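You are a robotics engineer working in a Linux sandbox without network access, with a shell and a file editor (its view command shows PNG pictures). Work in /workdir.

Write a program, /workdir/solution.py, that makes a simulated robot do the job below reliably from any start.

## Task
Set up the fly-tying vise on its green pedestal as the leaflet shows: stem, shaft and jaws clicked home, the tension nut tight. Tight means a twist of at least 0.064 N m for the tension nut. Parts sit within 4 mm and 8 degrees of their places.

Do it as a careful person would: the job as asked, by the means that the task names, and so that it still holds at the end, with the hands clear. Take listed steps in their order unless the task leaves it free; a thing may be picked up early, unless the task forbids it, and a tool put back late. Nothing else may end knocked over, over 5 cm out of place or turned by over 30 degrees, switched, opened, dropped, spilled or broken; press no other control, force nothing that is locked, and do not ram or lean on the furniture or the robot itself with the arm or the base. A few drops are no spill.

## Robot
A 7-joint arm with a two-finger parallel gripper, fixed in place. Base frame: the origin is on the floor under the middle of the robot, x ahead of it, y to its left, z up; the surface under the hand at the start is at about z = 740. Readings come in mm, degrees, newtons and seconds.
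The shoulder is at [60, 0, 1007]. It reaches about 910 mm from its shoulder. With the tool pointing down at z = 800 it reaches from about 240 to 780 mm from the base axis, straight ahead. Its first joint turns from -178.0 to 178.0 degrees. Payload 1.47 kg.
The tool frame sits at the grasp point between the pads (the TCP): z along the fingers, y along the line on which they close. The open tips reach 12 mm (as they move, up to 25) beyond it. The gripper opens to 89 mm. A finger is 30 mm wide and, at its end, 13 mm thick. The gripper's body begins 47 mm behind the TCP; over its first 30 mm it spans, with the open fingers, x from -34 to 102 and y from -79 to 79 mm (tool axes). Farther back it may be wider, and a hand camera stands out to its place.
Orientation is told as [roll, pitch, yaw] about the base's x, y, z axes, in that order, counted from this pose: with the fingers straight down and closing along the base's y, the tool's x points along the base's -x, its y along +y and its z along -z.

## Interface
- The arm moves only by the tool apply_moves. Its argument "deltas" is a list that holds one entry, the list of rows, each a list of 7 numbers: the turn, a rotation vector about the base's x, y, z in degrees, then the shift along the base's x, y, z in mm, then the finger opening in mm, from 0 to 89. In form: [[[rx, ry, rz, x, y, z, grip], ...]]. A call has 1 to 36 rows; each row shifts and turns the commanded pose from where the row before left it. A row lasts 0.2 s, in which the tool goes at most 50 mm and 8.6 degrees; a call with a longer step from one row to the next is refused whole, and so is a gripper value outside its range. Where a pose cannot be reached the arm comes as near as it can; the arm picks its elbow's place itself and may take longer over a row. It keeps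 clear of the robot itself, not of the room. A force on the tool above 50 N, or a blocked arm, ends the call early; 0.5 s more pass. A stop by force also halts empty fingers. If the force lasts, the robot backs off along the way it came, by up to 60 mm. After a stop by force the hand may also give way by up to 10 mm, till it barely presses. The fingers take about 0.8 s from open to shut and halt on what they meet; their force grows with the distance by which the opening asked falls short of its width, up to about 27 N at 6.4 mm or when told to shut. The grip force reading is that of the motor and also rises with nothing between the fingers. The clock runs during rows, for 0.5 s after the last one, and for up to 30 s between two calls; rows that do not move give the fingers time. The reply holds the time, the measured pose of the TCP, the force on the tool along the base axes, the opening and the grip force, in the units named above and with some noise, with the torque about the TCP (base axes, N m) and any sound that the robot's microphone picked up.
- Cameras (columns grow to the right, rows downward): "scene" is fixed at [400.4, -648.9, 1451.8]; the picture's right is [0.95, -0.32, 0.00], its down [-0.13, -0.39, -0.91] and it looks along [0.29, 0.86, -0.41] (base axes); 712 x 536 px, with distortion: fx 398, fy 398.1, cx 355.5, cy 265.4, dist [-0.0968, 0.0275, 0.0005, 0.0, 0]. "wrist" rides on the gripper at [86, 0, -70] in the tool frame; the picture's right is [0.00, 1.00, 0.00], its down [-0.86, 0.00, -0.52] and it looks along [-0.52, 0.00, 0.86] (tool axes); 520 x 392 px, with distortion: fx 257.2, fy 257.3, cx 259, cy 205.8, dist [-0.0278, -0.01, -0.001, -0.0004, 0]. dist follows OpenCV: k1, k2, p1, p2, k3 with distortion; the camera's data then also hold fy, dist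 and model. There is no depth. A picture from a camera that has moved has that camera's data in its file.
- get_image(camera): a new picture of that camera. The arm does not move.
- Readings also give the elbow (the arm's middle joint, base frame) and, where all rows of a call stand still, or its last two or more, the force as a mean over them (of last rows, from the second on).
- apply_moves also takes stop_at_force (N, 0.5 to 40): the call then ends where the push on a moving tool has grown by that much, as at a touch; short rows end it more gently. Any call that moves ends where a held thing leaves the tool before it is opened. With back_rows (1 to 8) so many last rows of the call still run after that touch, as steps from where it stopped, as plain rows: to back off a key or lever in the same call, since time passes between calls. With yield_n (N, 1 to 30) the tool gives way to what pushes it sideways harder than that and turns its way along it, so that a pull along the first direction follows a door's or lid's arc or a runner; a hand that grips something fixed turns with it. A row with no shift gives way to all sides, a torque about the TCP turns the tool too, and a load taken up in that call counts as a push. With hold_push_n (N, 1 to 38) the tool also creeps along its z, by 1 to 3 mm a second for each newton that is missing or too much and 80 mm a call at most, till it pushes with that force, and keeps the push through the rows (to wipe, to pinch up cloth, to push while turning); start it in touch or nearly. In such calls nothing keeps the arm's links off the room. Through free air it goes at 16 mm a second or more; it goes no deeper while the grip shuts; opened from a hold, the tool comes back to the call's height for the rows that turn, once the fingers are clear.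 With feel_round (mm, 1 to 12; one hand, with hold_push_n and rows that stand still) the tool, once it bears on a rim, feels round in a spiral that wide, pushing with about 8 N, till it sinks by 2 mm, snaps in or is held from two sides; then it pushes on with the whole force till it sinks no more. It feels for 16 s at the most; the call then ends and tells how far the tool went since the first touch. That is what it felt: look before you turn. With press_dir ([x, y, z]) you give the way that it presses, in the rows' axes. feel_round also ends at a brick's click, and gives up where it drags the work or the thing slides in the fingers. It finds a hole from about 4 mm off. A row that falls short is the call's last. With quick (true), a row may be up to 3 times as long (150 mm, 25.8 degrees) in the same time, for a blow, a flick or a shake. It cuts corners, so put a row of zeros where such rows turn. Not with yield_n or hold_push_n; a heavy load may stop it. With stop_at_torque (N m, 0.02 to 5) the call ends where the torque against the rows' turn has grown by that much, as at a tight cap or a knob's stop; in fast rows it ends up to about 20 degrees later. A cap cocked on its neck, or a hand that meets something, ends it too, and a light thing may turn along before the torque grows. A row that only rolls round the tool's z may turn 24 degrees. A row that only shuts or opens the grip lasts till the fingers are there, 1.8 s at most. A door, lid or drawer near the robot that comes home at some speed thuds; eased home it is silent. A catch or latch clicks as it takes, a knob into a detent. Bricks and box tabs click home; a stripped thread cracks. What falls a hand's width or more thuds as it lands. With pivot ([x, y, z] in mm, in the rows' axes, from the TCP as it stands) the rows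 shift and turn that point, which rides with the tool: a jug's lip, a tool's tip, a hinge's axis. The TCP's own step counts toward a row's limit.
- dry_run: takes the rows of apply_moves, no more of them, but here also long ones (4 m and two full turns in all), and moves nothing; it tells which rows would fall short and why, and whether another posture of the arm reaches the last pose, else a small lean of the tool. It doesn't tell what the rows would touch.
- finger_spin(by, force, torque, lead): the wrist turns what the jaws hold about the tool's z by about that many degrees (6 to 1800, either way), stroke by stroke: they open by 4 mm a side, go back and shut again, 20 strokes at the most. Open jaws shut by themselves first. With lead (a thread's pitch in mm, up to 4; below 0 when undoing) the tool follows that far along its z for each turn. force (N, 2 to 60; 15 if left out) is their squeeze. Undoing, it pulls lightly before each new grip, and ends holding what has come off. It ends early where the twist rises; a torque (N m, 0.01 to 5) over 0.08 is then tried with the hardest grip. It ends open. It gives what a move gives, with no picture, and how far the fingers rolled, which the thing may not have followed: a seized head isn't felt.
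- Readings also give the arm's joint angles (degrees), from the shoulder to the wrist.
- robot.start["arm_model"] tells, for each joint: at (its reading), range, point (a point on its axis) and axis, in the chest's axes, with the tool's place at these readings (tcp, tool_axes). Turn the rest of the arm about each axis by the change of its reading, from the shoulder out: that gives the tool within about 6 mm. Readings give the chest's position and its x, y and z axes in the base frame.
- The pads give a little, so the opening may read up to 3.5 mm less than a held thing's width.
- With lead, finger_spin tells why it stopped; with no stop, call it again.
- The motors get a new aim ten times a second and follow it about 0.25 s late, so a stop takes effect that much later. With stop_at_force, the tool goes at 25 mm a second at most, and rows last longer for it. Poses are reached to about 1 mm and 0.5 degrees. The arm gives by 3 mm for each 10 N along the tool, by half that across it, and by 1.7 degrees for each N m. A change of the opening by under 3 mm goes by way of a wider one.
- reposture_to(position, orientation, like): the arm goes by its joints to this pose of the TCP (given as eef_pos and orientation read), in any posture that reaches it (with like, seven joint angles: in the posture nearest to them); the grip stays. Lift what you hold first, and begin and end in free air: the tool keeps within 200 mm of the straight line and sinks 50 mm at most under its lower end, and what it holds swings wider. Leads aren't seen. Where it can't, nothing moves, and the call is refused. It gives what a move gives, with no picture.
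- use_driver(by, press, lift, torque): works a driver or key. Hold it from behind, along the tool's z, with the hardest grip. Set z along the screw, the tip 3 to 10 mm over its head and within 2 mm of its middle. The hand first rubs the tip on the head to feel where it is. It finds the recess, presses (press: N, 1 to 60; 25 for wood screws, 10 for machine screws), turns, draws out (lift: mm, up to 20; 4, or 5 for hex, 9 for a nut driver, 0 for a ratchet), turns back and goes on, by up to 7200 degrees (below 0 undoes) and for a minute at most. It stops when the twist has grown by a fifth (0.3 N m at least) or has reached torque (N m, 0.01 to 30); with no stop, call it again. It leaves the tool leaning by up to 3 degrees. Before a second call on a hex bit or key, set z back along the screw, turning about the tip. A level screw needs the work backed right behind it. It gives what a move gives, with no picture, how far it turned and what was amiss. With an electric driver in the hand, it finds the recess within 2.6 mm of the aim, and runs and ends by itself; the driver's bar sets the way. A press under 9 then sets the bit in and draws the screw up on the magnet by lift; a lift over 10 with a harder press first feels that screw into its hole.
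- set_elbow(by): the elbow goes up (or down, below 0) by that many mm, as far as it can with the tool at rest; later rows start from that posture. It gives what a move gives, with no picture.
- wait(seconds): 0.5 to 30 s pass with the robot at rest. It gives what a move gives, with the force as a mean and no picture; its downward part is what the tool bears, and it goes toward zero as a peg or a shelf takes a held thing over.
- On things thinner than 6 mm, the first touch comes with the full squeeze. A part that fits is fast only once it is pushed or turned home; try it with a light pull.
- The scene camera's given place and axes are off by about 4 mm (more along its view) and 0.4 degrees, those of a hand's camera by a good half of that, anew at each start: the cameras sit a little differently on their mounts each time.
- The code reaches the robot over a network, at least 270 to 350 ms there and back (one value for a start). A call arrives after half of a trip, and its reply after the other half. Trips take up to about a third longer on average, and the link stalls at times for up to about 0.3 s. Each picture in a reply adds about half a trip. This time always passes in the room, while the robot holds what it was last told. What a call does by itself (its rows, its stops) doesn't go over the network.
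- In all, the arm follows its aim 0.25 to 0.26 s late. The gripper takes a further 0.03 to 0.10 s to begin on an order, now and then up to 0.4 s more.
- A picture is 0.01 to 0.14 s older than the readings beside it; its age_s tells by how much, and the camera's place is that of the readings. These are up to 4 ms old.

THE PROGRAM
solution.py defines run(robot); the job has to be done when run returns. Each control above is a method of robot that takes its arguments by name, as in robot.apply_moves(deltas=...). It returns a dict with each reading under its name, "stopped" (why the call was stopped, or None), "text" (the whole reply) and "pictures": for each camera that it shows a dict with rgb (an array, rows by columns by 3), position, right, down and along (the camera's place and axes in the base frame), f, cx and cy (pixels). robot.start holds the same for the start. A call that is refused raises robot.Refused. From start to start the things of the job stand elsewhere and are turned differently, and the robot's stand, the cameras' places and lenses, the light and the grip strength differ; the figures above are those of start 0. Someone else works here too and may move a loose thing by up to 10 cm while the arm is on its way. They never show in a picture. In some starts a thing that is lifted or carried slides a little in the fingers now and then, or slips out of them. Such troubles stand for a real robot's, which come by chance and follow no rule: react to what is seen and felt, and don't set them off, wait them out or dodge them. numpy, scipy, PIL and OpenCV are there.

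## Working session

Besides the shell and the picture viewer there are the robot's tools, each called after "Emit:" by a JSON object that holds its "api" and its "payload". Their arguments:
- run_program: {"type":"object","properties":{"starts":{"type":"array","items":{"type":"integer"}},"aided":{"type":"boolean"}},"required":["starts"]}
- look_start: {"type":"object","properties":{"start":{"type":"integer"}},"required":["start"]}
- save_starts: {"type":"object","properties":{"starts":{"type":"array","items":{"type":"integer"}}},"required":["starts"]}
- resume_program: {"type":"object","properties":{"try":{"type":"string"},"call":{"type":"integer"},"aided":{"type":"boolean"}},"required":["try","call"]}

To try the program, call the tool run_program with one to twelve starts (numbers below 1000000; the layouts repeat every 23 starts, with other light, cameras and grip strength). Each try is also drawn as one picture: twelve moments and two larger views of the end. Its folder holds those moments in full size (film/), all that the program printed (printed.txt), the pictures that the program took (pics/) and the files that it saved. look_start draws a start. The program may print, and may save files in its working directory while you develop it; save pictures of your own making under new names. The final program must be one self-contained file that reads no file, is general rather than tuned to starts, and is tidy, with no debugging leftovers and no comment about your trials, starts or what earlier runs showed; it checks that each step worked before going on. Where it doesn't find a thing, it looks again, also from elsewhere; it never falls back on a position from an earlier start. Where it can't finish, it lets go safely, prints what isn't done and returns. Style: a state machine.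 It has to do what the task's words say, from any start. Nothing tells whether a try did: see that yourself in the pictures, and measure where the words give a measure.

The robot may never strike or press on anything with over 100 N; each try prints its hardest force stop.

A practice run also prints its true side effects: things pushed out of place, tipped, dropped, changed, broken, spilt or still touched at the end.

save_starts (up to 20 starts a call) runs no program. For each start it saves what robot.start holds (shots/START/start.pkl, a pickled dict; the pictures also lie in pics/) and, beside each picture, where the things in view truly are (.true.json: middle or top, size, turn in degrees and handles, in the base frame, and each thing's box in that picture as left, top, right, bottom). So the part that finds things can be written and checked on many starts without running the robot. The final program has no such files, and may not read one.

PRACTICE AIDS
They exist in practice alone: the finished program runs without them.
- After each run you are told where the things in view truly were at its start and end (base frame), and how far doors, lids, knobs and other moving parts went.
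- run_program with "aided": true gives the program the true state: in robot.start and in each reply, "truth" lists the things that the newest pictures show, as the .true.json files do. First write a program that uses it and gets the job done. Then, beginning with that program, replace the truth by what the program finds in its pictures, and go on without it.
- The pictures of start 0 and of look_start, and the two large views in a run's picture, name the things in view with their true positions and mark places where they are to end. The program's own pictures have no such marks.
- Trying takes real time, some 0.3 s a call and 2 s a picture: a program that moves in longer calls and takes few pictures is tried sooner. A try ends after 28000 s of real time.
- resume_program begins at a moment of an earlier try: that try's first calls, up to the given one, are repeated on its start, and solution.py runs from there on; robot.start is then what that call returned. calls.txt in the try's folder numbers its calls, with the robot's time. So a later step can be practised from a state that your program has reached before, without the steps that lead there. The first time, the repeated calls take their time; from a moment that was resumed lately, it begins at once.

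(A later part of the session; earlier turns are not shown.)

```bash
cd /workdir; wc -l src/*.py; cat src/h_grasp.py
```

```text
   265 src/a_geom.py
   133 src/b_kinematics.py
   261 src/c_vision.py
   275 src/d_parts.py
    99 src/e_arm.py
   235 src/f_plan.py
   264 src/g_find.py
   256 src/h_grasp.py
   108 src/i_drag.py
   690 src/j_job.py
  2586 total
# ---------------------------------------------------------------------------
# Planning how a part gets from where it lies to where it is wanted.
# ---------------------------------------------------------------------------

PAD_CHAMFER = 2.0
PAD_SLACK = 2.0     # the pads keep so far clear of whatever stands out beside them
STROKE_OPENING = 4.0


@dataclass(eq=False)
class Grasp:
    tool: np.ndarray        # the tool's pose in the part's frame
    width: float
    cost: float
    fitting: bool           # whether the part may be put on with it


def make_grasps(part, sinks):
    """Ways to hold the part. For the hand's axes and the corners of its tips at the end
    of a pinch's stretch, sinks gives the lengths by which they go beyond that."""
    leans = (0, 5, 10, 17, 25, 33, 45, 60, 75, 90, 120, 150)
    for pinch, lean in product(part.pinches, {sign * lean for lean in leans for sign in (1, -1)} | {180}):
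        line = np.linspace(pinch.start, pinch.end, 41)
        length, tip = norm(line[-1] - line[0]), tip_reach(pinch.width)
        boxes, margins = hand_boxes(pinch.width + 2.8), SHUT_MARGINS[:, None]
        boxes[:4, :, 0] += (-PAD_SLACK, PAD_SLACK)
        approach = rotation(pinch.across * lean) @ pinch.approach
        axes = frame(approach, np.cross(pinch.across, approach))
        local = line @ axes
        for aside in (0, 5, -5, 9, -9, 12, -12, 14, -14):
            flush = pose(axes @ (local[20, 0] - aside, local[20, 1], local[:, 2].max() - tip), axes)
            for sink in sinks(axes, apply(flush, [(x, y * (pinch.width / 2 + 10.5), tip) for x in (-15, 15) for y in (-1, 1)])):
                behind_tip = local[:, 2].max() + sink - local[:, 2]
                off_middle = np.abs(local[:, 0] - local[20, 0] + aside)[(behind_tip > PAD_CHAMFER) & (behind_tip < 38)]
                held, tool = length * (off_middle < 14.5).sum() / len(line), flush @ shift(0, 0, sink)
                if held < pinch.least or off_middle.min() > 10 or (
                        box_distances(boxes, apply(inverse(tool), part.shape.cloud)) < margins).any():
                    continue
                cost = (pinch.cost + abs(lean) / 60 + abs(aside) / 30 + abs(sink - pinch.sink) / 40
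                        + 1.5 * max(0, 1 - held / min(length - 3.2, 16)))
                fitting = cost < FIRM if part.spare is None else (pinch.cost, lean % 180, aside, -sink) == (0, 0, 0, part.spare)
                for half in (0, 180)[:1 + part.spins % 2]:
                    yield Grasp(tool @ turn(Z, half), pinch.width, cost, fitting)


@cache
def grasps(part):
    """The part's grasps, the best first."""
    return sorted(make_grasps(part, lambda *_: (12, 6, 2, -0.3, -1.2, -3, -6, -10)), key=lambda grasp: grasp.cost)


def choices(world, part):
    """The part's grasps, and those in which the tips just clear what it now rests on."""
    at = world.poses[part.name]
    floor = apply(at, part.shape.cloud)[:, 2].min() + 0.6
    planes = np.array([(at @ twin)[2] for twin in part.twins])

    def sinks(axes, tips):
        near = planes[(planes[:, :3] @ axes[:, 2] < -0.3) & (np.abs(planes[:, :3] @ axes[:, 1]) < 0.2)]
        lengths = (floor - (tips @ near[:, :3].T + near[:, 3]).min(0, initial=np.inf)) / (near[:, :3] @ axes[:, 2])
        return {length for length in lengths.round(1) if -10 < length < 12}

    if (part, "choices") not in world.cache:
        world.cache[part, "choices"] = sorted([*grasps(part), *make_grasps(part, sinks)], key=lambda grasp: grasp.cost)
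    return world.cache[part, "choices"]


@dataclass
class Transfer:
    grasp: Grasp
    at: np.ndarray          # the part's pose now, and
    goal: np.ndarray        # its pose then, both as the grasp takes it
    way: np.ndarray
    depth: float
    above: np.ndarray       # the posture from which the hand comes down
    before: np.ndarray      # the posture from which the part goes on
    short: float            # how far short of its goal the hand has to let go
    cost: float


def reachable(world, tool, others):
    """The cost of a pose, and the posture at the first of the others, if the
    arm can go straight between it and each of them."""
    there, found = world.posture(tool), []
    for other in others if there else ():
        found.append(world.posture(other, there[0], 20.0))
        if not found[-1] or np.abs(found[-1][0] - there[0]).max() > 42:
            return None
    return there and (there[1], found[0][0])


def pick_posture(world, tool, width, pull):
    """The cost of grasping with this pose, and the posture that starts it."""
    if tool[2, 2] > 0.02 or abs(tool[2, 1]) > 0.6:
        return None
    opening, room = min(width + FINGER_PLAY, WIDE_OPEN), 2.0
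    for stop in [tool @ shift(0, 0, -back) for back in (0, 12, 28, LIFT)]:
        if (room := min(room, world.hand_room(stop, opening))) < 0:
            return None
    found = reachable(world, tool, [tool @ shift(0, 0, -LIFT), shift(pull + LIFT * Z) @ tool])
    tips = finger_tips(tool, width)
    doubt = sum(max(0, 3 - cdist(tips, other).min(1).mean() / 4) for other in world.misses)
    return found and (found[0] + (2 - room) / 4 + doubt, found[1])


def place_posture(world, tool, width, way, depth, shorts):
    """The cost of putting a part on along way, the posture that starts it, and
    how far short of home the part must be let go. A short below zero asks for room to spare."""
    if tool[2, 2] > 0.3:
        return None
    opening = min(width + FINGER_PLAY, WIDE_OPEN)
    for short in shorts:
        end = shift(-short * way) @ tool
        if world.hand_room(end, opening) >= 0 and world.hand_room(end, width, SHUT_MARGINS) >= 0:
            stops = [shift(-back * way) @ tool for back in np.linspace(depth + 30, short, 5)[:-1]]
            stops += [end @ shift(0, 0, -back) for back in (25, LIFT)]
            found = all(world.hand_room(stop, opening) >= 0 for stop in stops) and reachable(
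                world, end, [stops[0], stops[-1]])
            return (found[0] + max(short, 0) / 40, found[1], max(short, 0)) if found else None
    return None


def picks(world, part, grasp):
    """The ways to take the part with this grasp: cost, first posture and the part's pose."""
    if grasp not in world.cache:
        at, without, pull = world.poses[part.name], world.without(part.name), world.pull(part.name)
        world.cache[grasp] = [(*found, at @ twin) for twin in part.twins for tool in [at @ twin @ grasp.tool]
                              if (found := pick_posture(world, tool, grasp.width, pull)) and all(
                                  without.hand_room(shift(pull + up * Z) @ tool, grasp.width, SHUT_MARGINS) >= 0
                                  for up in (0, 15, 30, LIFT))]
    return world.cache[grasp]


def can_lift(world, part):
    raised = shift(world.pull(part.name) + LIFT * Z) @ world.poses[part.name]
    return world.without(part.name).load_room(part.shape, raised) >= 0


def can_take(world, part, most=np.inf):
    return can_lift(world, part) and any(picks(world, part, grasp) for grasp in choices(world, part) if grasp.cost < most)


def plan_transfer(world, part, goals, way, depth, shorts, choice, enough):
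    """The best of the grasps that suits both where the part lies and one of
    the goals; the search ends once a plan costs less than enough. A part that
    is not in the world is in the hand already."""
    best, without, in_hand = None, world.without(part.name), part.name not in world.poses
    for grasp in choice if in_hand or can_lift(world, part) else ():
        if best and best.cost < max(grasp.cost + 0.3, enough):
            break
        starts = [(0, np.zeros(7), None)] if in_hand else picks(world, part, grasp)
        ends = [(*found, goal) for goal in (goals if starts else ())
                if (found := place_posture(without, goal @ grasp.tool, grasp.width, way, depth, shorts))]
        for start, end in product(starts, ends):
            cost = grasp.cost + (start[0] + end[0]) / 2 + abs(start[1][6] - end[1][6]) / 1500
            if not best or cost < best.cost:
                best = Transfer(grasp, start[2], end[3], way, depth, start[1], end[1], end[2], cost)
    return best


def plan_fitting(world, part, choice, enough=0.0):
    """A transfer of the part to its place on the vise. One that clicks is let go short of it only as a last resort."""
    goal, way = world.goal(part)
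    goals, choice = [goal @ twin for twin in part.twins], [grasp for grasp in choice if grasp.fitting]
    for shorts in ((-2,), (3, 6)) if part.name in CLICKING else [range(0, 32, 4) if part.depth > 60 else (0, 1.5, 3)]:
        if transfer := plan_transfer(world, part, goals, way, part.depth, shorts, choice, enough):
            return transfer
    return None


def free_poses(world, part, up, avoid, count=8):
    """Roomy places within easy reach for the part to rest in, away from the
    pedestal at any of the poses to avoid."""
    rest = resting_poses(part, [up])[0]
    others = KDTree(np.vstack([world.cloud((part.name,)), world.border])[:, :2])
    vise = KDTree(np.vstack([apply(at, PEDESTAL.cloud) for at in avoid])[:, :2])
    ahead, rated = bearing(avoid[0][:3, 3] - SHOULDER), []
    for reach, side, yaw in RANDOM.uniform((330, -55, 0), (620, 55, 360), (600, 3)):
        spot = SHOULDER + reach * heading(ahead + side)
        spot[2] = world.level(spot[None])[0]
        at = shift(spot) @ turn(Z, yaw) @ rest
        points = apply(at, part.shape.cloud[::4])[:, :2]
        room = min(others.query(points)[0].min(), vise.query(points)[0].min() - 70, 45)
        if room > 12 and world.on_table(spot):
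            rated.append((room - abs(reach - 480) / 15, at))
    return [at for _, at in sorted(rated, key=lambda pair: -pair[0])[:count]]


def releases(part, up, now):
    """The ways up from which the part settles to up: that itself, then tilted more and more toward now."""
    up = max((twin[:3, :3] @ up for twin in part.twins), key=lambda each: each @ now)
    if angle_between(up, now) < 25:
        return [up]
    arc = [rotation(unit(np.cross(up, now)) * angle) @ up for angle in range(0, 100, 10)]
    tipping = next((k for k in range(1, 9) if part.loft(arc[k + 1]) < part.loft(arc[k])), 9)
    return arc[:max(tipping - 1, 1):2]


def plan_parking(world, part, choice, avoid):
    """A transfer that lays the part down in the open, as upright as can be. One
    that is in the hand is laid down any way up if need be."""
    now = world.poses[part.name][2, :3] if part.name in world.poses else -choice[0].tool[:3, 2]
    ups = [each for up in part.ups[part.name in CLICKING:] for each in releases(part, up, now)] + [now]
    for up in ups:
        rests = [at @ twin for at in free_poses(world, part, up, avoid, 3 if part.spins > 4 else 8)
                 for twin in part.twins]
        shorts = (0, 1.5) if np.ptp(part.shape.cloud @ up) > 14 else (0, 2, 4, 7)
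        transfer = plan_transfer(world, part, rests, -Z, 0, range(0, 21, 3) if up is now else shorts, choice, 2)
        if transfer:
            return transfer
    return None


def can_place(world, part):
    return bool(plan_fitting(world.without(part.name), part, grasps(part), np.inf))


def plan_stroke(world, part):
    """How to slide a flat part, with the finger tips on its top, to where it can be
    taken: the tool's pose on it, the posture above that, and the shift."""
    at, without, shape = world.poses[part.name], world.without(part.name), part.shape
    cloud, top = apply(at, shape.cloud), apply(at, part.mark)
    top[2] = cloud[np.linalg.norm((cloud - top)[:, :2], axis=1) < 12, 2].max()
    if top[2] > world.level(top[None], 10)[0] + 14:
        return None
    tools, paths, others = [], [], KDTree(without.cloud()[:, :2])
    for lean, side, camera in product((10, 20, 30, 40, 50), (0, 20, -20, 40, -40), (1, -1)):
        outward = heading(bearing(top - SHOULDER) + side)
        axes = frame(-Z * np.cos(np.radians(lean)) + outward * np.sin(np.radians(lean)), camera * outward)
        tool = pose(top - axes @ (-15 * camera, 0, tip_reach(STROKE_OPENING)), axes)
        if found := without.posture(tool):
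            tools.append((found[1] + lean / 50, tool))
    for length, side in product((30, 60, 100, 150, 200, 260), range(0, 360, 5)):
        path = np.linspace(0 * Z, length * heading(side), length // 10 + 1)
        if (world.on_table(top + 1.3 * path[-1]) and norm((top + path[-1] - SHOULDER)[:2]) < 730
                and abs(world.height(shape, at) - world.height(shape, shift(path[-1]) @ at)) < 2):
            rooms = np.array([others.query((cloud[::3] + step)[:, :2])[0].min() for step in path])
            if (rooms > min(rooms[0] - 1, 2)).all():
                paths.append((length / 10 + np.maximum(15 - rooms, 0).sum(), path))
    for _, path in sorted(paths, key=lambda pair: pair[0])[:40]:
        there = without.copy()
        there.put(part.name, shape, shift(path[-1]) @ at)
        for _, tool in sorted(tools, key=lambda pair: pair[0]) if can_take(there, part, 0.4 + FIRM * (part.name == PLATE)) else ():
            stops = [shift(step) @ tool for step in (30 * Z, 15 * Z, *path)]
            if all(without.hand_room(stop, STROKE_OPENING) >= 0 for stop in stops) and (
                    found := reachable(world, shift(path[-1] / 2) @ tool, [stops[0], tool, stops[-1]])):
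                return tool, found[1], path[-1]
    return None


def blocker(world, part, able, spot):
    """The loose part near the spot without which the hand would be able to move this one."""
    def distance(name):
        return norm(apply(world.poses[name], PARTS[name].mark) - spot)
    others = [name for name in PARTS if name in world.poses and name not in (part.name, *world.mounted)]
    return next((name for name in sorted(others, key=distance)[:4] if able(world.without(name), part)), None)
```

```bash
cd /workdir; cat src/d_parts.py; cat dev/q.py
```

```text
# ---------------------------------------------------------------------------
# The kit. Places on the vise are given in the pedestal's frame: its origin is
# on the table under its middle, x runs to the socket's end, and the pegs are
# on the side of -y.
# ---------------------------------------------------------------------------

TABLE = 740.0
BOARD_SIDE, BOARD_TOP = 250.0, 8.0
PEDESTAL_SIZE = vec(170, 110, 16)
SOCKET = vec(50, 18, 37.6)
RED_PEG, YELLOW_PEG, RING = vec(-22, -33.7, 16), vec(18, -33.7, 16), vec(-62.4, -31.8, 16)
STEM_FOOT = vec(50, 18, 16)
AXLE = STEM_FOOT + (0, 0, 164)
LEVEL = frame(X, Z)
CUP_HEIGHT, CUP_BORE = 32, 7.4
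FIRM = 2.2      # a grasp that costs more only serves to lay a part down again


@dataclass
class Pinch:
    """A way to hold a part: the pads close along across, on the stretch from
    start to end, and the hand likes to come along approach."""
    start: tuple
    end: tuple
    across: np.ndarray
    width: float
    approach: np.ndarray
    cost: float = 0.0
    least: float = 5.0          # how much of the stretch the pads must cover
    sink: float = -1.2          # how far the tips like to go beyond the stretch


@dataclass(eq=False)
class Part:
    name: str
    colour: str                 # what shows at its mark
    shape: Shape
    goal: np.ndarray            # its pose on the vise
    way: np.ndarray             # the direction in which it goes on
    depth: float                # its travel from first touch to home
    pinches: list
    spins: int = 1              # how many turns about its z leave it the same
    flip: np.ndarray = None     # the half turn that leaves it the same
    base: str = "pedestal"      # the thing that sets its place
    spare: float = None         # if set, it goes on with the hand on its axis and the tips so far from its face

    @cached_property
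    def mark(self):
        """The place by which it is looked for."""
        return self.shape.bounds[0].mean(0) if self.shape.radius > 30 else self.shape.middle

    @cached_property
    def twins(self):
        """The turns that leave it the same."""
        spun = [turn(Z, 360 * k / self.spins) for k in range(self.spins)]
        return spun if self.flip is None else spun + [self.flip @ twin for twin in spun]

    @cached_property
    def weight(self):
        """Its centre of gravity."""
        return np.average(self.shape.bounds.mean(1), 0, np.prod(np.ptp(self.shape.bounds, axis=1), 1))

    def loft(self, up):
        """How high its centre of gravity is when it touches a level surface that way up."""
        return ((self.weight - self.shape.cloud) @ up).max()

    @cached_property
    def ups(self):
        """For each way in which it can rest on a level surface, its axis that points up; the most upright first."""
        hull, found = ConvexHull(self.shape.cloud), [Z]
        for corners, plane in zip(self.shape.cloud[hull.simplices], hull.equations):
            if np.linalg.lstsq((corners - self.weight).T, plane[:3], rcond=None)[0].min() > -1e-6 and all(
                    angle_between(twin[:3, :3] @ up, -plane[:3]) > 15 for up in found for twin in self.twins):
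                found.append(-plane[:3])
        return [Z] + sorted(found[1:], key=lambda up: -up[2] - self.loft(up) / 1000)


def slab(shape, x0, x1, width, z0, z1, **options):
    return shape.box(((x0 + x1) / 2, 0, (z0 + z1) / 2), (x1 - x0, width, z1 - z0), **options)


def upright(radius, bore, height):
    return Shape().tube((0, 0, 0), (0, 0, height), radius, bore)


def round_pinches(radius, low, height, sink=-1.2):
    """Across a round part from low up, and between its ends."""
    return [Pinch((0, 0, low), (0, 0, height), Y, 2 * radius, -Z, 0, min(0.4 * (height - low) - 1, 7), sink),
            Pinch((-6, 0, height / 2), (6, 0, height / 2), Z, height, -X, FIRM)]


def hub_pinches(radius, height, across):
    return [Pinch((0, 0, 0), (0, 0, height), heading(across + angle), 2 * radius, -Z, abs(angle) / 60)
            for angle in (0, 22, -22, 45, -45)]


def ring_part(name, colour, radius, bore, height, goal, way, depth, base, spare=None):
    return Part(name, colour, upright(radius, bore, height), goal, way, depth, round_pinches(radius, 0, height),
                12, turn(X, 180, (0, 0, height / 2)), base, spare)


def spool(colour, peg):
    shape = Shape().tube((0, 0, 27), (0, 0, 29), 10.8, 3.2).tube((0, 0, 0), (0, 0, 2), 10.8, 3.2)
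    shape.rod((0, 0, 2), (0, 0, 27), 10)
    return Part(colour + " spool", colour, shape, shift(peg), -Z, 20, round_pinches(10.3, 0, 29), 12,
                turn(X, 180, (0, 0, 14.5)))


def cup():
    shape = Shape().rod((0, 0, 0), CUP_HEIGHT * Z, 9.3, rims="se").circle(CUP_HEIGHT * Z, Z, CUP_BORE)
    return Part("stacker cup", "yellow", shape, shift(RING), -Z, 7.5, round_pinches(9.3, 10, CUP_HEIGHT), 12)


def funnel():
    shape = Shape().rod((0, 0, 24), (0, 0, 36), 10.7, rims="se").circle((0, 0, 36), Z, 8.8)
    shape.rod((0, 0, 0), (0, 0, 24), 6.95, rims="s")
    pinches = round_pinches(10.7, 24, 36, 6) + [Pinch((0, 0, 0), (0, 0, 22), Y, 13.9, Z, FIRM, 10)]
    return Part("stacker funnel", "pale", shape, shift(RING + 8 * Z), -Z, 24, pinches, 12)


def stem():
    shape = Shape(2).box((0, 0, 10), (8.6, 8.6, 20)).rod((0, 0, 20), (0, 0, 60.2), 6.3, rims="se")
    shape.rod((0, 0, 60.2), (0, 0, 135.1), 4.66, rims="e")
    shape.spacing = 1
    shape.box((0, 0, 143.1), (6.4, 6.4, 16))
    pinches = [Pinch((0, 0, 110), (0, 0, 135), heading(a), 9.3, -Z, 0.1 * (a > 0), 12) for a in range(0, 90, 10)]
    return Part("stem", "any", shape, shift(STEM_FOOT), -Z, 20, pinches, 4)


def cradle():
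    shape = upright(9.8, 5.2, 13.2)
    shape.spacing = 3
    shape.rod((-9.8, 0, 7.7), (-132, 0, 7.7), 2.1).rod((-142, 0, 17), (-142, 0, 81), 2.1)
    shape.rod((-132, 0, 7.7), (-142, 0, 17), 2.1, edges=False)
    for side in (-1, 1):
        shape.rod((-142, 0, 81), (-142, 14 * side, 92), 1.8)
    pinches = hub_pinches(9.8, 13.2, 90) + [Pinch((-142, 0, 60), (-142, 0, 85), X, 4.2, -Z, 2, 12),
                                            Pinch((-60, 0, 7.7), (-35, 0, 7.7), Y, 4.2, -Z, 2, 12),
                                            Pinch((-55, 0, 7.7), (-30, 0, 7.7), Z, 4.2, Y, 1, 12)]
    return Part("bobbin cradle", "black", shape, shift(STEM_FOOT + 70.2 * Z), -Z, 81, pinches, base="stem")


def sight_arm():
    shape = upright(9.85, 5.5, 13.4)
    shape.spacing = 2
    shape.rod((0, 9.85, 6.7), (0, 36, 6.7), 2.4).rod((-10, 45.4, 6.7), (-81.8, 45.4, 6.7), 2.4)
    shape.rod((0, 36, 6.7), (-10, 45.4, 6.7), 2.4, edges=False).box((-99.4, 45.4, 11.8), (35, 10.6, 20.4))
    for side in (-1.85, 1.85):
        shape.line((-81.8, 45.4 + side, 22), (-116.9, 45.4 + side, 22))
    pinches = hub_pinches(9.85, 13.4, 0) + [Pinch((-108, 45.4, 13), (-84, 45.4, 13), Y, 10.6, -Z, 1.5, 12),
                                            Pinch((-108, 45.4, 12), (-84, 45.4, 12), Z, 20.4, Y, 2, 12)]
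    return Part("sight arm", "red", shape, shift(STEM_FOOT + 99.9 * Z), -Z, 51, pinches, base="stem")


def plate():
    shape = Shape(3).box((0, 0, 31.3), (84.5, 2.4, 62.6))
    pinches = [Pinch((0, 0, 40), (0, 0, 62.6), Y, 2.4, -Z, 0, 12),
               Pinch((22, 0, 42), (38, 0, 58), Y, 2.4, unit(-X - Z), 1, 15, 2),
               Pinch((24, -1.7, 31.3), (42, -1.7, 31.3), Z, 62.6, Y, FIRM, 17),
               Pinch((-9, -1.7, 31.3), (9, -1.7, 31.3), Z, 62.6, Y, FIRM, 17),
               Pinch((0, -1.7, 22), (0, -1.7, 40), X, 84.5, Y, FIRM + 0.5, 17)]
    return Part("sight plate", "pale", shape, shift(STEM_FOOT + (-99.4, 45.4, 107.7)), -Z, 14.2, pinches, 2,
                turn(X, 180, (0, 0, 31.3)), "sight arm")


def head():
    shape = Shape().rod((-15.6, 0, 0), (-11, 0, 0), 12.8, rims="se").circle((-15.6, 0, 0), X, 4.5)
    shape.rod((-11, 0, 0), (13.7, 0, 0), 10.85, rims="se").circle((13.7, 0, 0), X, 5.3)
    slab(shape, -8.4, 8.4, 16.8, -29, -9.5)
    pinches = [Pinch((-1, 0, -9), (-1, 0, 9), X, 29.3, -Z, 0.2, 12),
               Pinch((1, 0, 0), (13.7, 0, 0), Y, 21.7, -Z, 0, 12, 12),
               Pinch((0, 0, -29), (0, 0, -14), X, 16.8, Z, FIRM, 8), Pinch((0, 0, -29), (0, 0, -14), Y, 16.8, Z, FIRM, 8)]
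    return Part("head", "any", shape, shift(AXLE), -Z, 16, pinches, base="stem")


def shaft():
    shape = slab(Shape(), -33.5, -18.9, 14.7, -37.7, -23.1).square((-33.5, 0, -30.4), X, 9)
    slab(shape, -18.9, -10.5, 9, -37.7, 7.2)
    shape.rod((-9.7, 0, 0), (0, 0, 0), 7.7, rims="se").rod((0, 0, 0), (34, 0, 0), 3.9, rims="e")
    slab(shape, 34, 43.4, 5.6, -2.8, 2.8).rod((43.4, 0, 0), (51.5, 0, 0), 2.3)
    pinches = [Pinch((-22, 0, -27), (-6, 0, 0), Y, 15.2, -Z, 0, 15),
               Pinch((-33, 0, -30.4), (-20, 0, -30.4), Z, 14.6, Y, 0.5, 10),
               Pinch((-22, 0, -37), (-22, 0, -24), X, 23, Y, FIRM, 8)]
    pinches += [Pinch((-9.7, 0, 0), (0, 0, 0), rotation(X * roll) @ Y, 15.4, rotation(X * roll) @ -Z,
                      0.3 + abs(roll) / 60, 5) for roll in (12, -12, 22, -22, 32, -32)]
    return Part("shaft", "any", shape, shift(AXLE - 15.6 * X), X, 51.5, pinches, base="head")


def crank():
    shape = Shape().box((0, 0, 0), (17.8, 17.8, 9.4)).square((0, 0, 4.7), Z, 7.4).square((0, 0, -4.7), Z, 7.4)
    shape.rod((8.9, 0, 0), (50.4, 0, 0), 2.3).rod((50.4, 0, 0), (55.9, 0, 0), 3.3, 6.3)
    shape.rod((55.9, 0, 0), (62, 0, 0), 6.3).rod((62, 0, 0), (68.1, 0, 0), 6.3, 3.3)
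    pinches = [Pinch((0, 0, -4.7), (0, 0, 4.7), Y, 17.8, -Z, 0, 3.5),
               Pinch((53, 0, 0), (65, 0, 0), Y, 12.6, -Z, 2.5, 8)]
    return Part("crank", "black", shape, pose(AXLE + 22.6 * X, LEVEL), -X, 18, pinches, 1, turn(X, 180), "head")


def jaw():
    shape = slab(slab(Shape(), -5.9, 0, 10.6, -5.3, 5.3), 0, 14, 7.5, -3.75, 3.75)
    shape.rod((-4, 0, 0), (-26.4, 0, 15.2), 5.85, rims="e").rod((-26.4, 0, 15.2), (-45.8, 0, 28.4), 4.5, 0.7, edges=False)
    shape.rod((-19, -10, 9), (-1, -10.5, -2), 1.7, edges=False)
    up = vec(0.563, 0, 0.827)
    for i, j in ((1, 1), (1, -1), (-1, 1), (-1, -1)):
        shape.line(vec(-26.4, 0, 15.2) + 4.45 * i * Y + 4.25 * j * up, vec(-45.8, 0, 28.4) + i * Y + 1.2 * j * up)
    pinches = [Pinch((-8, -3.1, 1), (-27, -3.1, 13), Y, 17.9, -Z, 0, 21),
               Pinch((-10, -3.1, 4.1), (-19, -3.1, 10.2), Y, 17.9, -Z, 0.8, 6, 4),
               Pinch((-10, 0, 4.1), (-26, 0, 15), up, 11.7, Y, 0.5, 12)]
    return Part("jaws", "black", shape, shift(AXLE + (-49.1, 0, -30.4)), X, 14, pinches, base="shaft")


PARTS = {part.name: part for part in (
    spool("red", RED_PEG), spool("yellow", YELLOW_PEG), cup(), funnel(), stem(),
    ring_part("stop collar", "yellow", 10.65, 5.65, 10, shift(STEM_FOOT + 60.2 * Z), -Z, 91, "stem"),
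    cradle(),
    ring_part("spacer sleeve", "pale", 7.9, 4.95, 15.5, shift(STEM_FOOT + 84.4 * Z), -Z, 67, "stem"),
    sight_arm(), plate(), head(), shaft(),
    ring_part("washer", "blue", 9.8, 4.2, 4, pose(AXLE + 13.7 * X, LEVEL), -X, 22, "head", 1.2),
    crank(),
    ring_part("tension nut", "pale", 10.65, 3.8, 10, pose(AXLE + 28.6 * X, LEVEL), -X, 7.3, "head", 3),
    jaw())}


def pedestal_shape():
    length, width, height = PEDESTAL_SIZE
    shape = Shape(1.5).box((0, 0, height / 2), PEDESTAL_SIZE, edges=False)
    shape.box((*SOCKET[:2], (height + SOCKET[2]) / 2), (21.8, 21.8, SOCKET[2] - height)).square(SOCKET, Z, 10.7)
    for peg in (RED_PEG, YELLOW_PEG):
        shape.rod(peg, peg + 17.7 * Z, 2.85, rims="s").rod(peg + 17.7 * Z, peg + 19.5 * Z, 2.85, 1.4, edges=False)
    shape.tube(RING, RING + 7 * Z, 12.8, 10)
    shape.spacing = 5
    return shape.loop([(a * (length / 2 - 1), b * (width / 2 - 1), height - 1)
                       for a, b in ((1, 1), (1, -1), (-1, -1), (-1, 1))])


def board_shape(pegs, blocks):
    """A board with its top at z = 0: pegs as x, y, radius, height, blocks as x, y, size."""
    half = BOARD_SIDE / 2
    shape = Shape(6).loop([(half, half, 0), (half, -half, 0), (-half, -half, 0), (-half, half, 0)])
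    shape.cloud = shape.creases[:, :3]
    shape.spacing = 2
    for x, y, radius, height in pegs:
        shape.rod((x, y, 0), (x, y, height), radius, rims="e")
    for x, y, size in blocks:
        shape.box((x, y, size[2] / 2), size)
    return shape


PEDESTAL = pedestal_shape()
BOARDS = {
    "stem board": board_shape([(95.5, 25, 4.5, 11.5), (95.5, -35, 4.5, 11.5), (95.5, -94.5, 4.5, 9),
                               (34, -94.5, 4.5, 12), (-36, -95.5, 2.6, 13), (-90.5, -95.5, 2.6, 13)],
                              [(-95, 94.5, (23.5, 23.5, 20.5)), (-20.5, 104.6, (62, 12, 10))]),
    "head board": board_shape([(-90.5, -39.5, 6, 8.5), (59.5, -30, 6, 9), (60, 25, 4, 7), (-61, -98, 12.6, 6),
                               (9.7, -96.5, 11.2, 11), (-36.3, -39.6, 6, 8)],
                              [(-20.5, 14.6, (18.8, 18, 17.5)), (49.2, 84.6, (10, 25, 33)), (7, 84.6, (14, 25, 9))]),
}
# The boards' holders: where a part sits in one, and how far it is drawn out before it can be lifted.
HOLDERS = {"stem": ("stem board", shift(-95, 94.5, 0), 0), "sight plate": ("stem board", shift(-20.5, 104.6, 0), 0),
           "head": ("head board", shift(-87, 84.5, 29), 0), "shaft": ("head board", shift(33, 84.8, 37.6), 0),
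           "tension nut": ("head board", shift(-36.6, -40, 8.5), 0), "jaws": ("head board", shift(-34.3, 14.5, 8.3), 19)}


def leaflet_shape():
    """The leaflet on its stand, from the middle of its lower edge; it leans back along y."""
    shape = Shape(10)
    shape.box((0, 1, 148.5), (420, 2, 297), at=turn(X, -30))
    shape.cloud = np.array([(x, s / 2, s * 0.866) for x in range(-210, 211, 12) for s in range(0, 301, 12)], float)
    return shape


LEAFLET = leaflet_shape()
CLICKING = ("stem", "shaft", "jaws")
CUP, CRADLE, SIGHT_ARM, PLATE, NUT = "stacker cup", "bobbin cradle", "sight arm", "sight plate", "tension nut"
# Where the parts that swing about the stem are taken to turn them: the finger tips' place and the width there.
TILLERS = {CRADLE: (vec(-142, 0, 75), 31.6), SIGHT_ARM: (vec(-99.4, 45.4, 11), 10.6), PLATE: (vec(0, 0, 48), 2.4)}
import sys,glob,pickle,time
src=''.join(open(f).read()+'\n' for f in sorted(glob.glob('/workdir/src/*.py')))
exec(compile(src,'src','exec'))
exec(open('/workdir/dev/hook.py').read().split('_measure=Job.measure')[0])
class Stub:
    Refused=KeyError
    start={'opening':89,'stopped':None,'joint angles':[0,0,0,90,0,90,0],'text':'','orientation':[0,0,0],'eef_pos':[400,0,1000]}
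def load(f):
    z=pickle.load(open(f if f[0]=='/' else '/workdir/runs/'+f,'rb')); J=Job(Stub()); P=[]; more={}
    if len(z)==3:
        for d in z[0]:
            p=Picture.__new__(Picture); p.__dict__.update(d); p.maps={}; P.append(p)
        more=z[2]; z=z[1]
    thaw(J,z); return J,P,more
class R: n=0

import json
def shots(run,last,count):
    fs=sorted(glob.glob('/workdir/runs/%s/pics/*_wrist.png'%run),key=lambda f:int(f.split('/')[-1].split('_')[0]))
    fs=[f for f in fs if int(f.split('/')[-1].split('_')[0])<=last][-count:]
    return [Picture({**json.load(open(f[:-3]+'json')),'rgb':cv2.imread(f)[:,:,::-1].copy()}) for f in fs]
def shots_by_call(run,last,count):
    calls=[l.split() for l in open('/workdir/runs/%s/calls.txt'%run)]
    fs=sorted(glob.glob('/workdir/runs/%s/pics/*_wrist.png'%run),key=lambda f:int(f.split('/')[-1].split('_')[0]))
    n=sum(1 for c in calls if c[0].isdigit() and int(c[0])<=last and c[-1]=='get_image'); tot=sum(1 for c in calls if c[-1]=='get_image')
    off=len(fs)-tot
    return [Picture({**json.load(open(f[:-3]+'json')),'rgb':cv2.imread(f)[:,:,::-1].copy()}) for f in fs[:n+off][-count:]]
```

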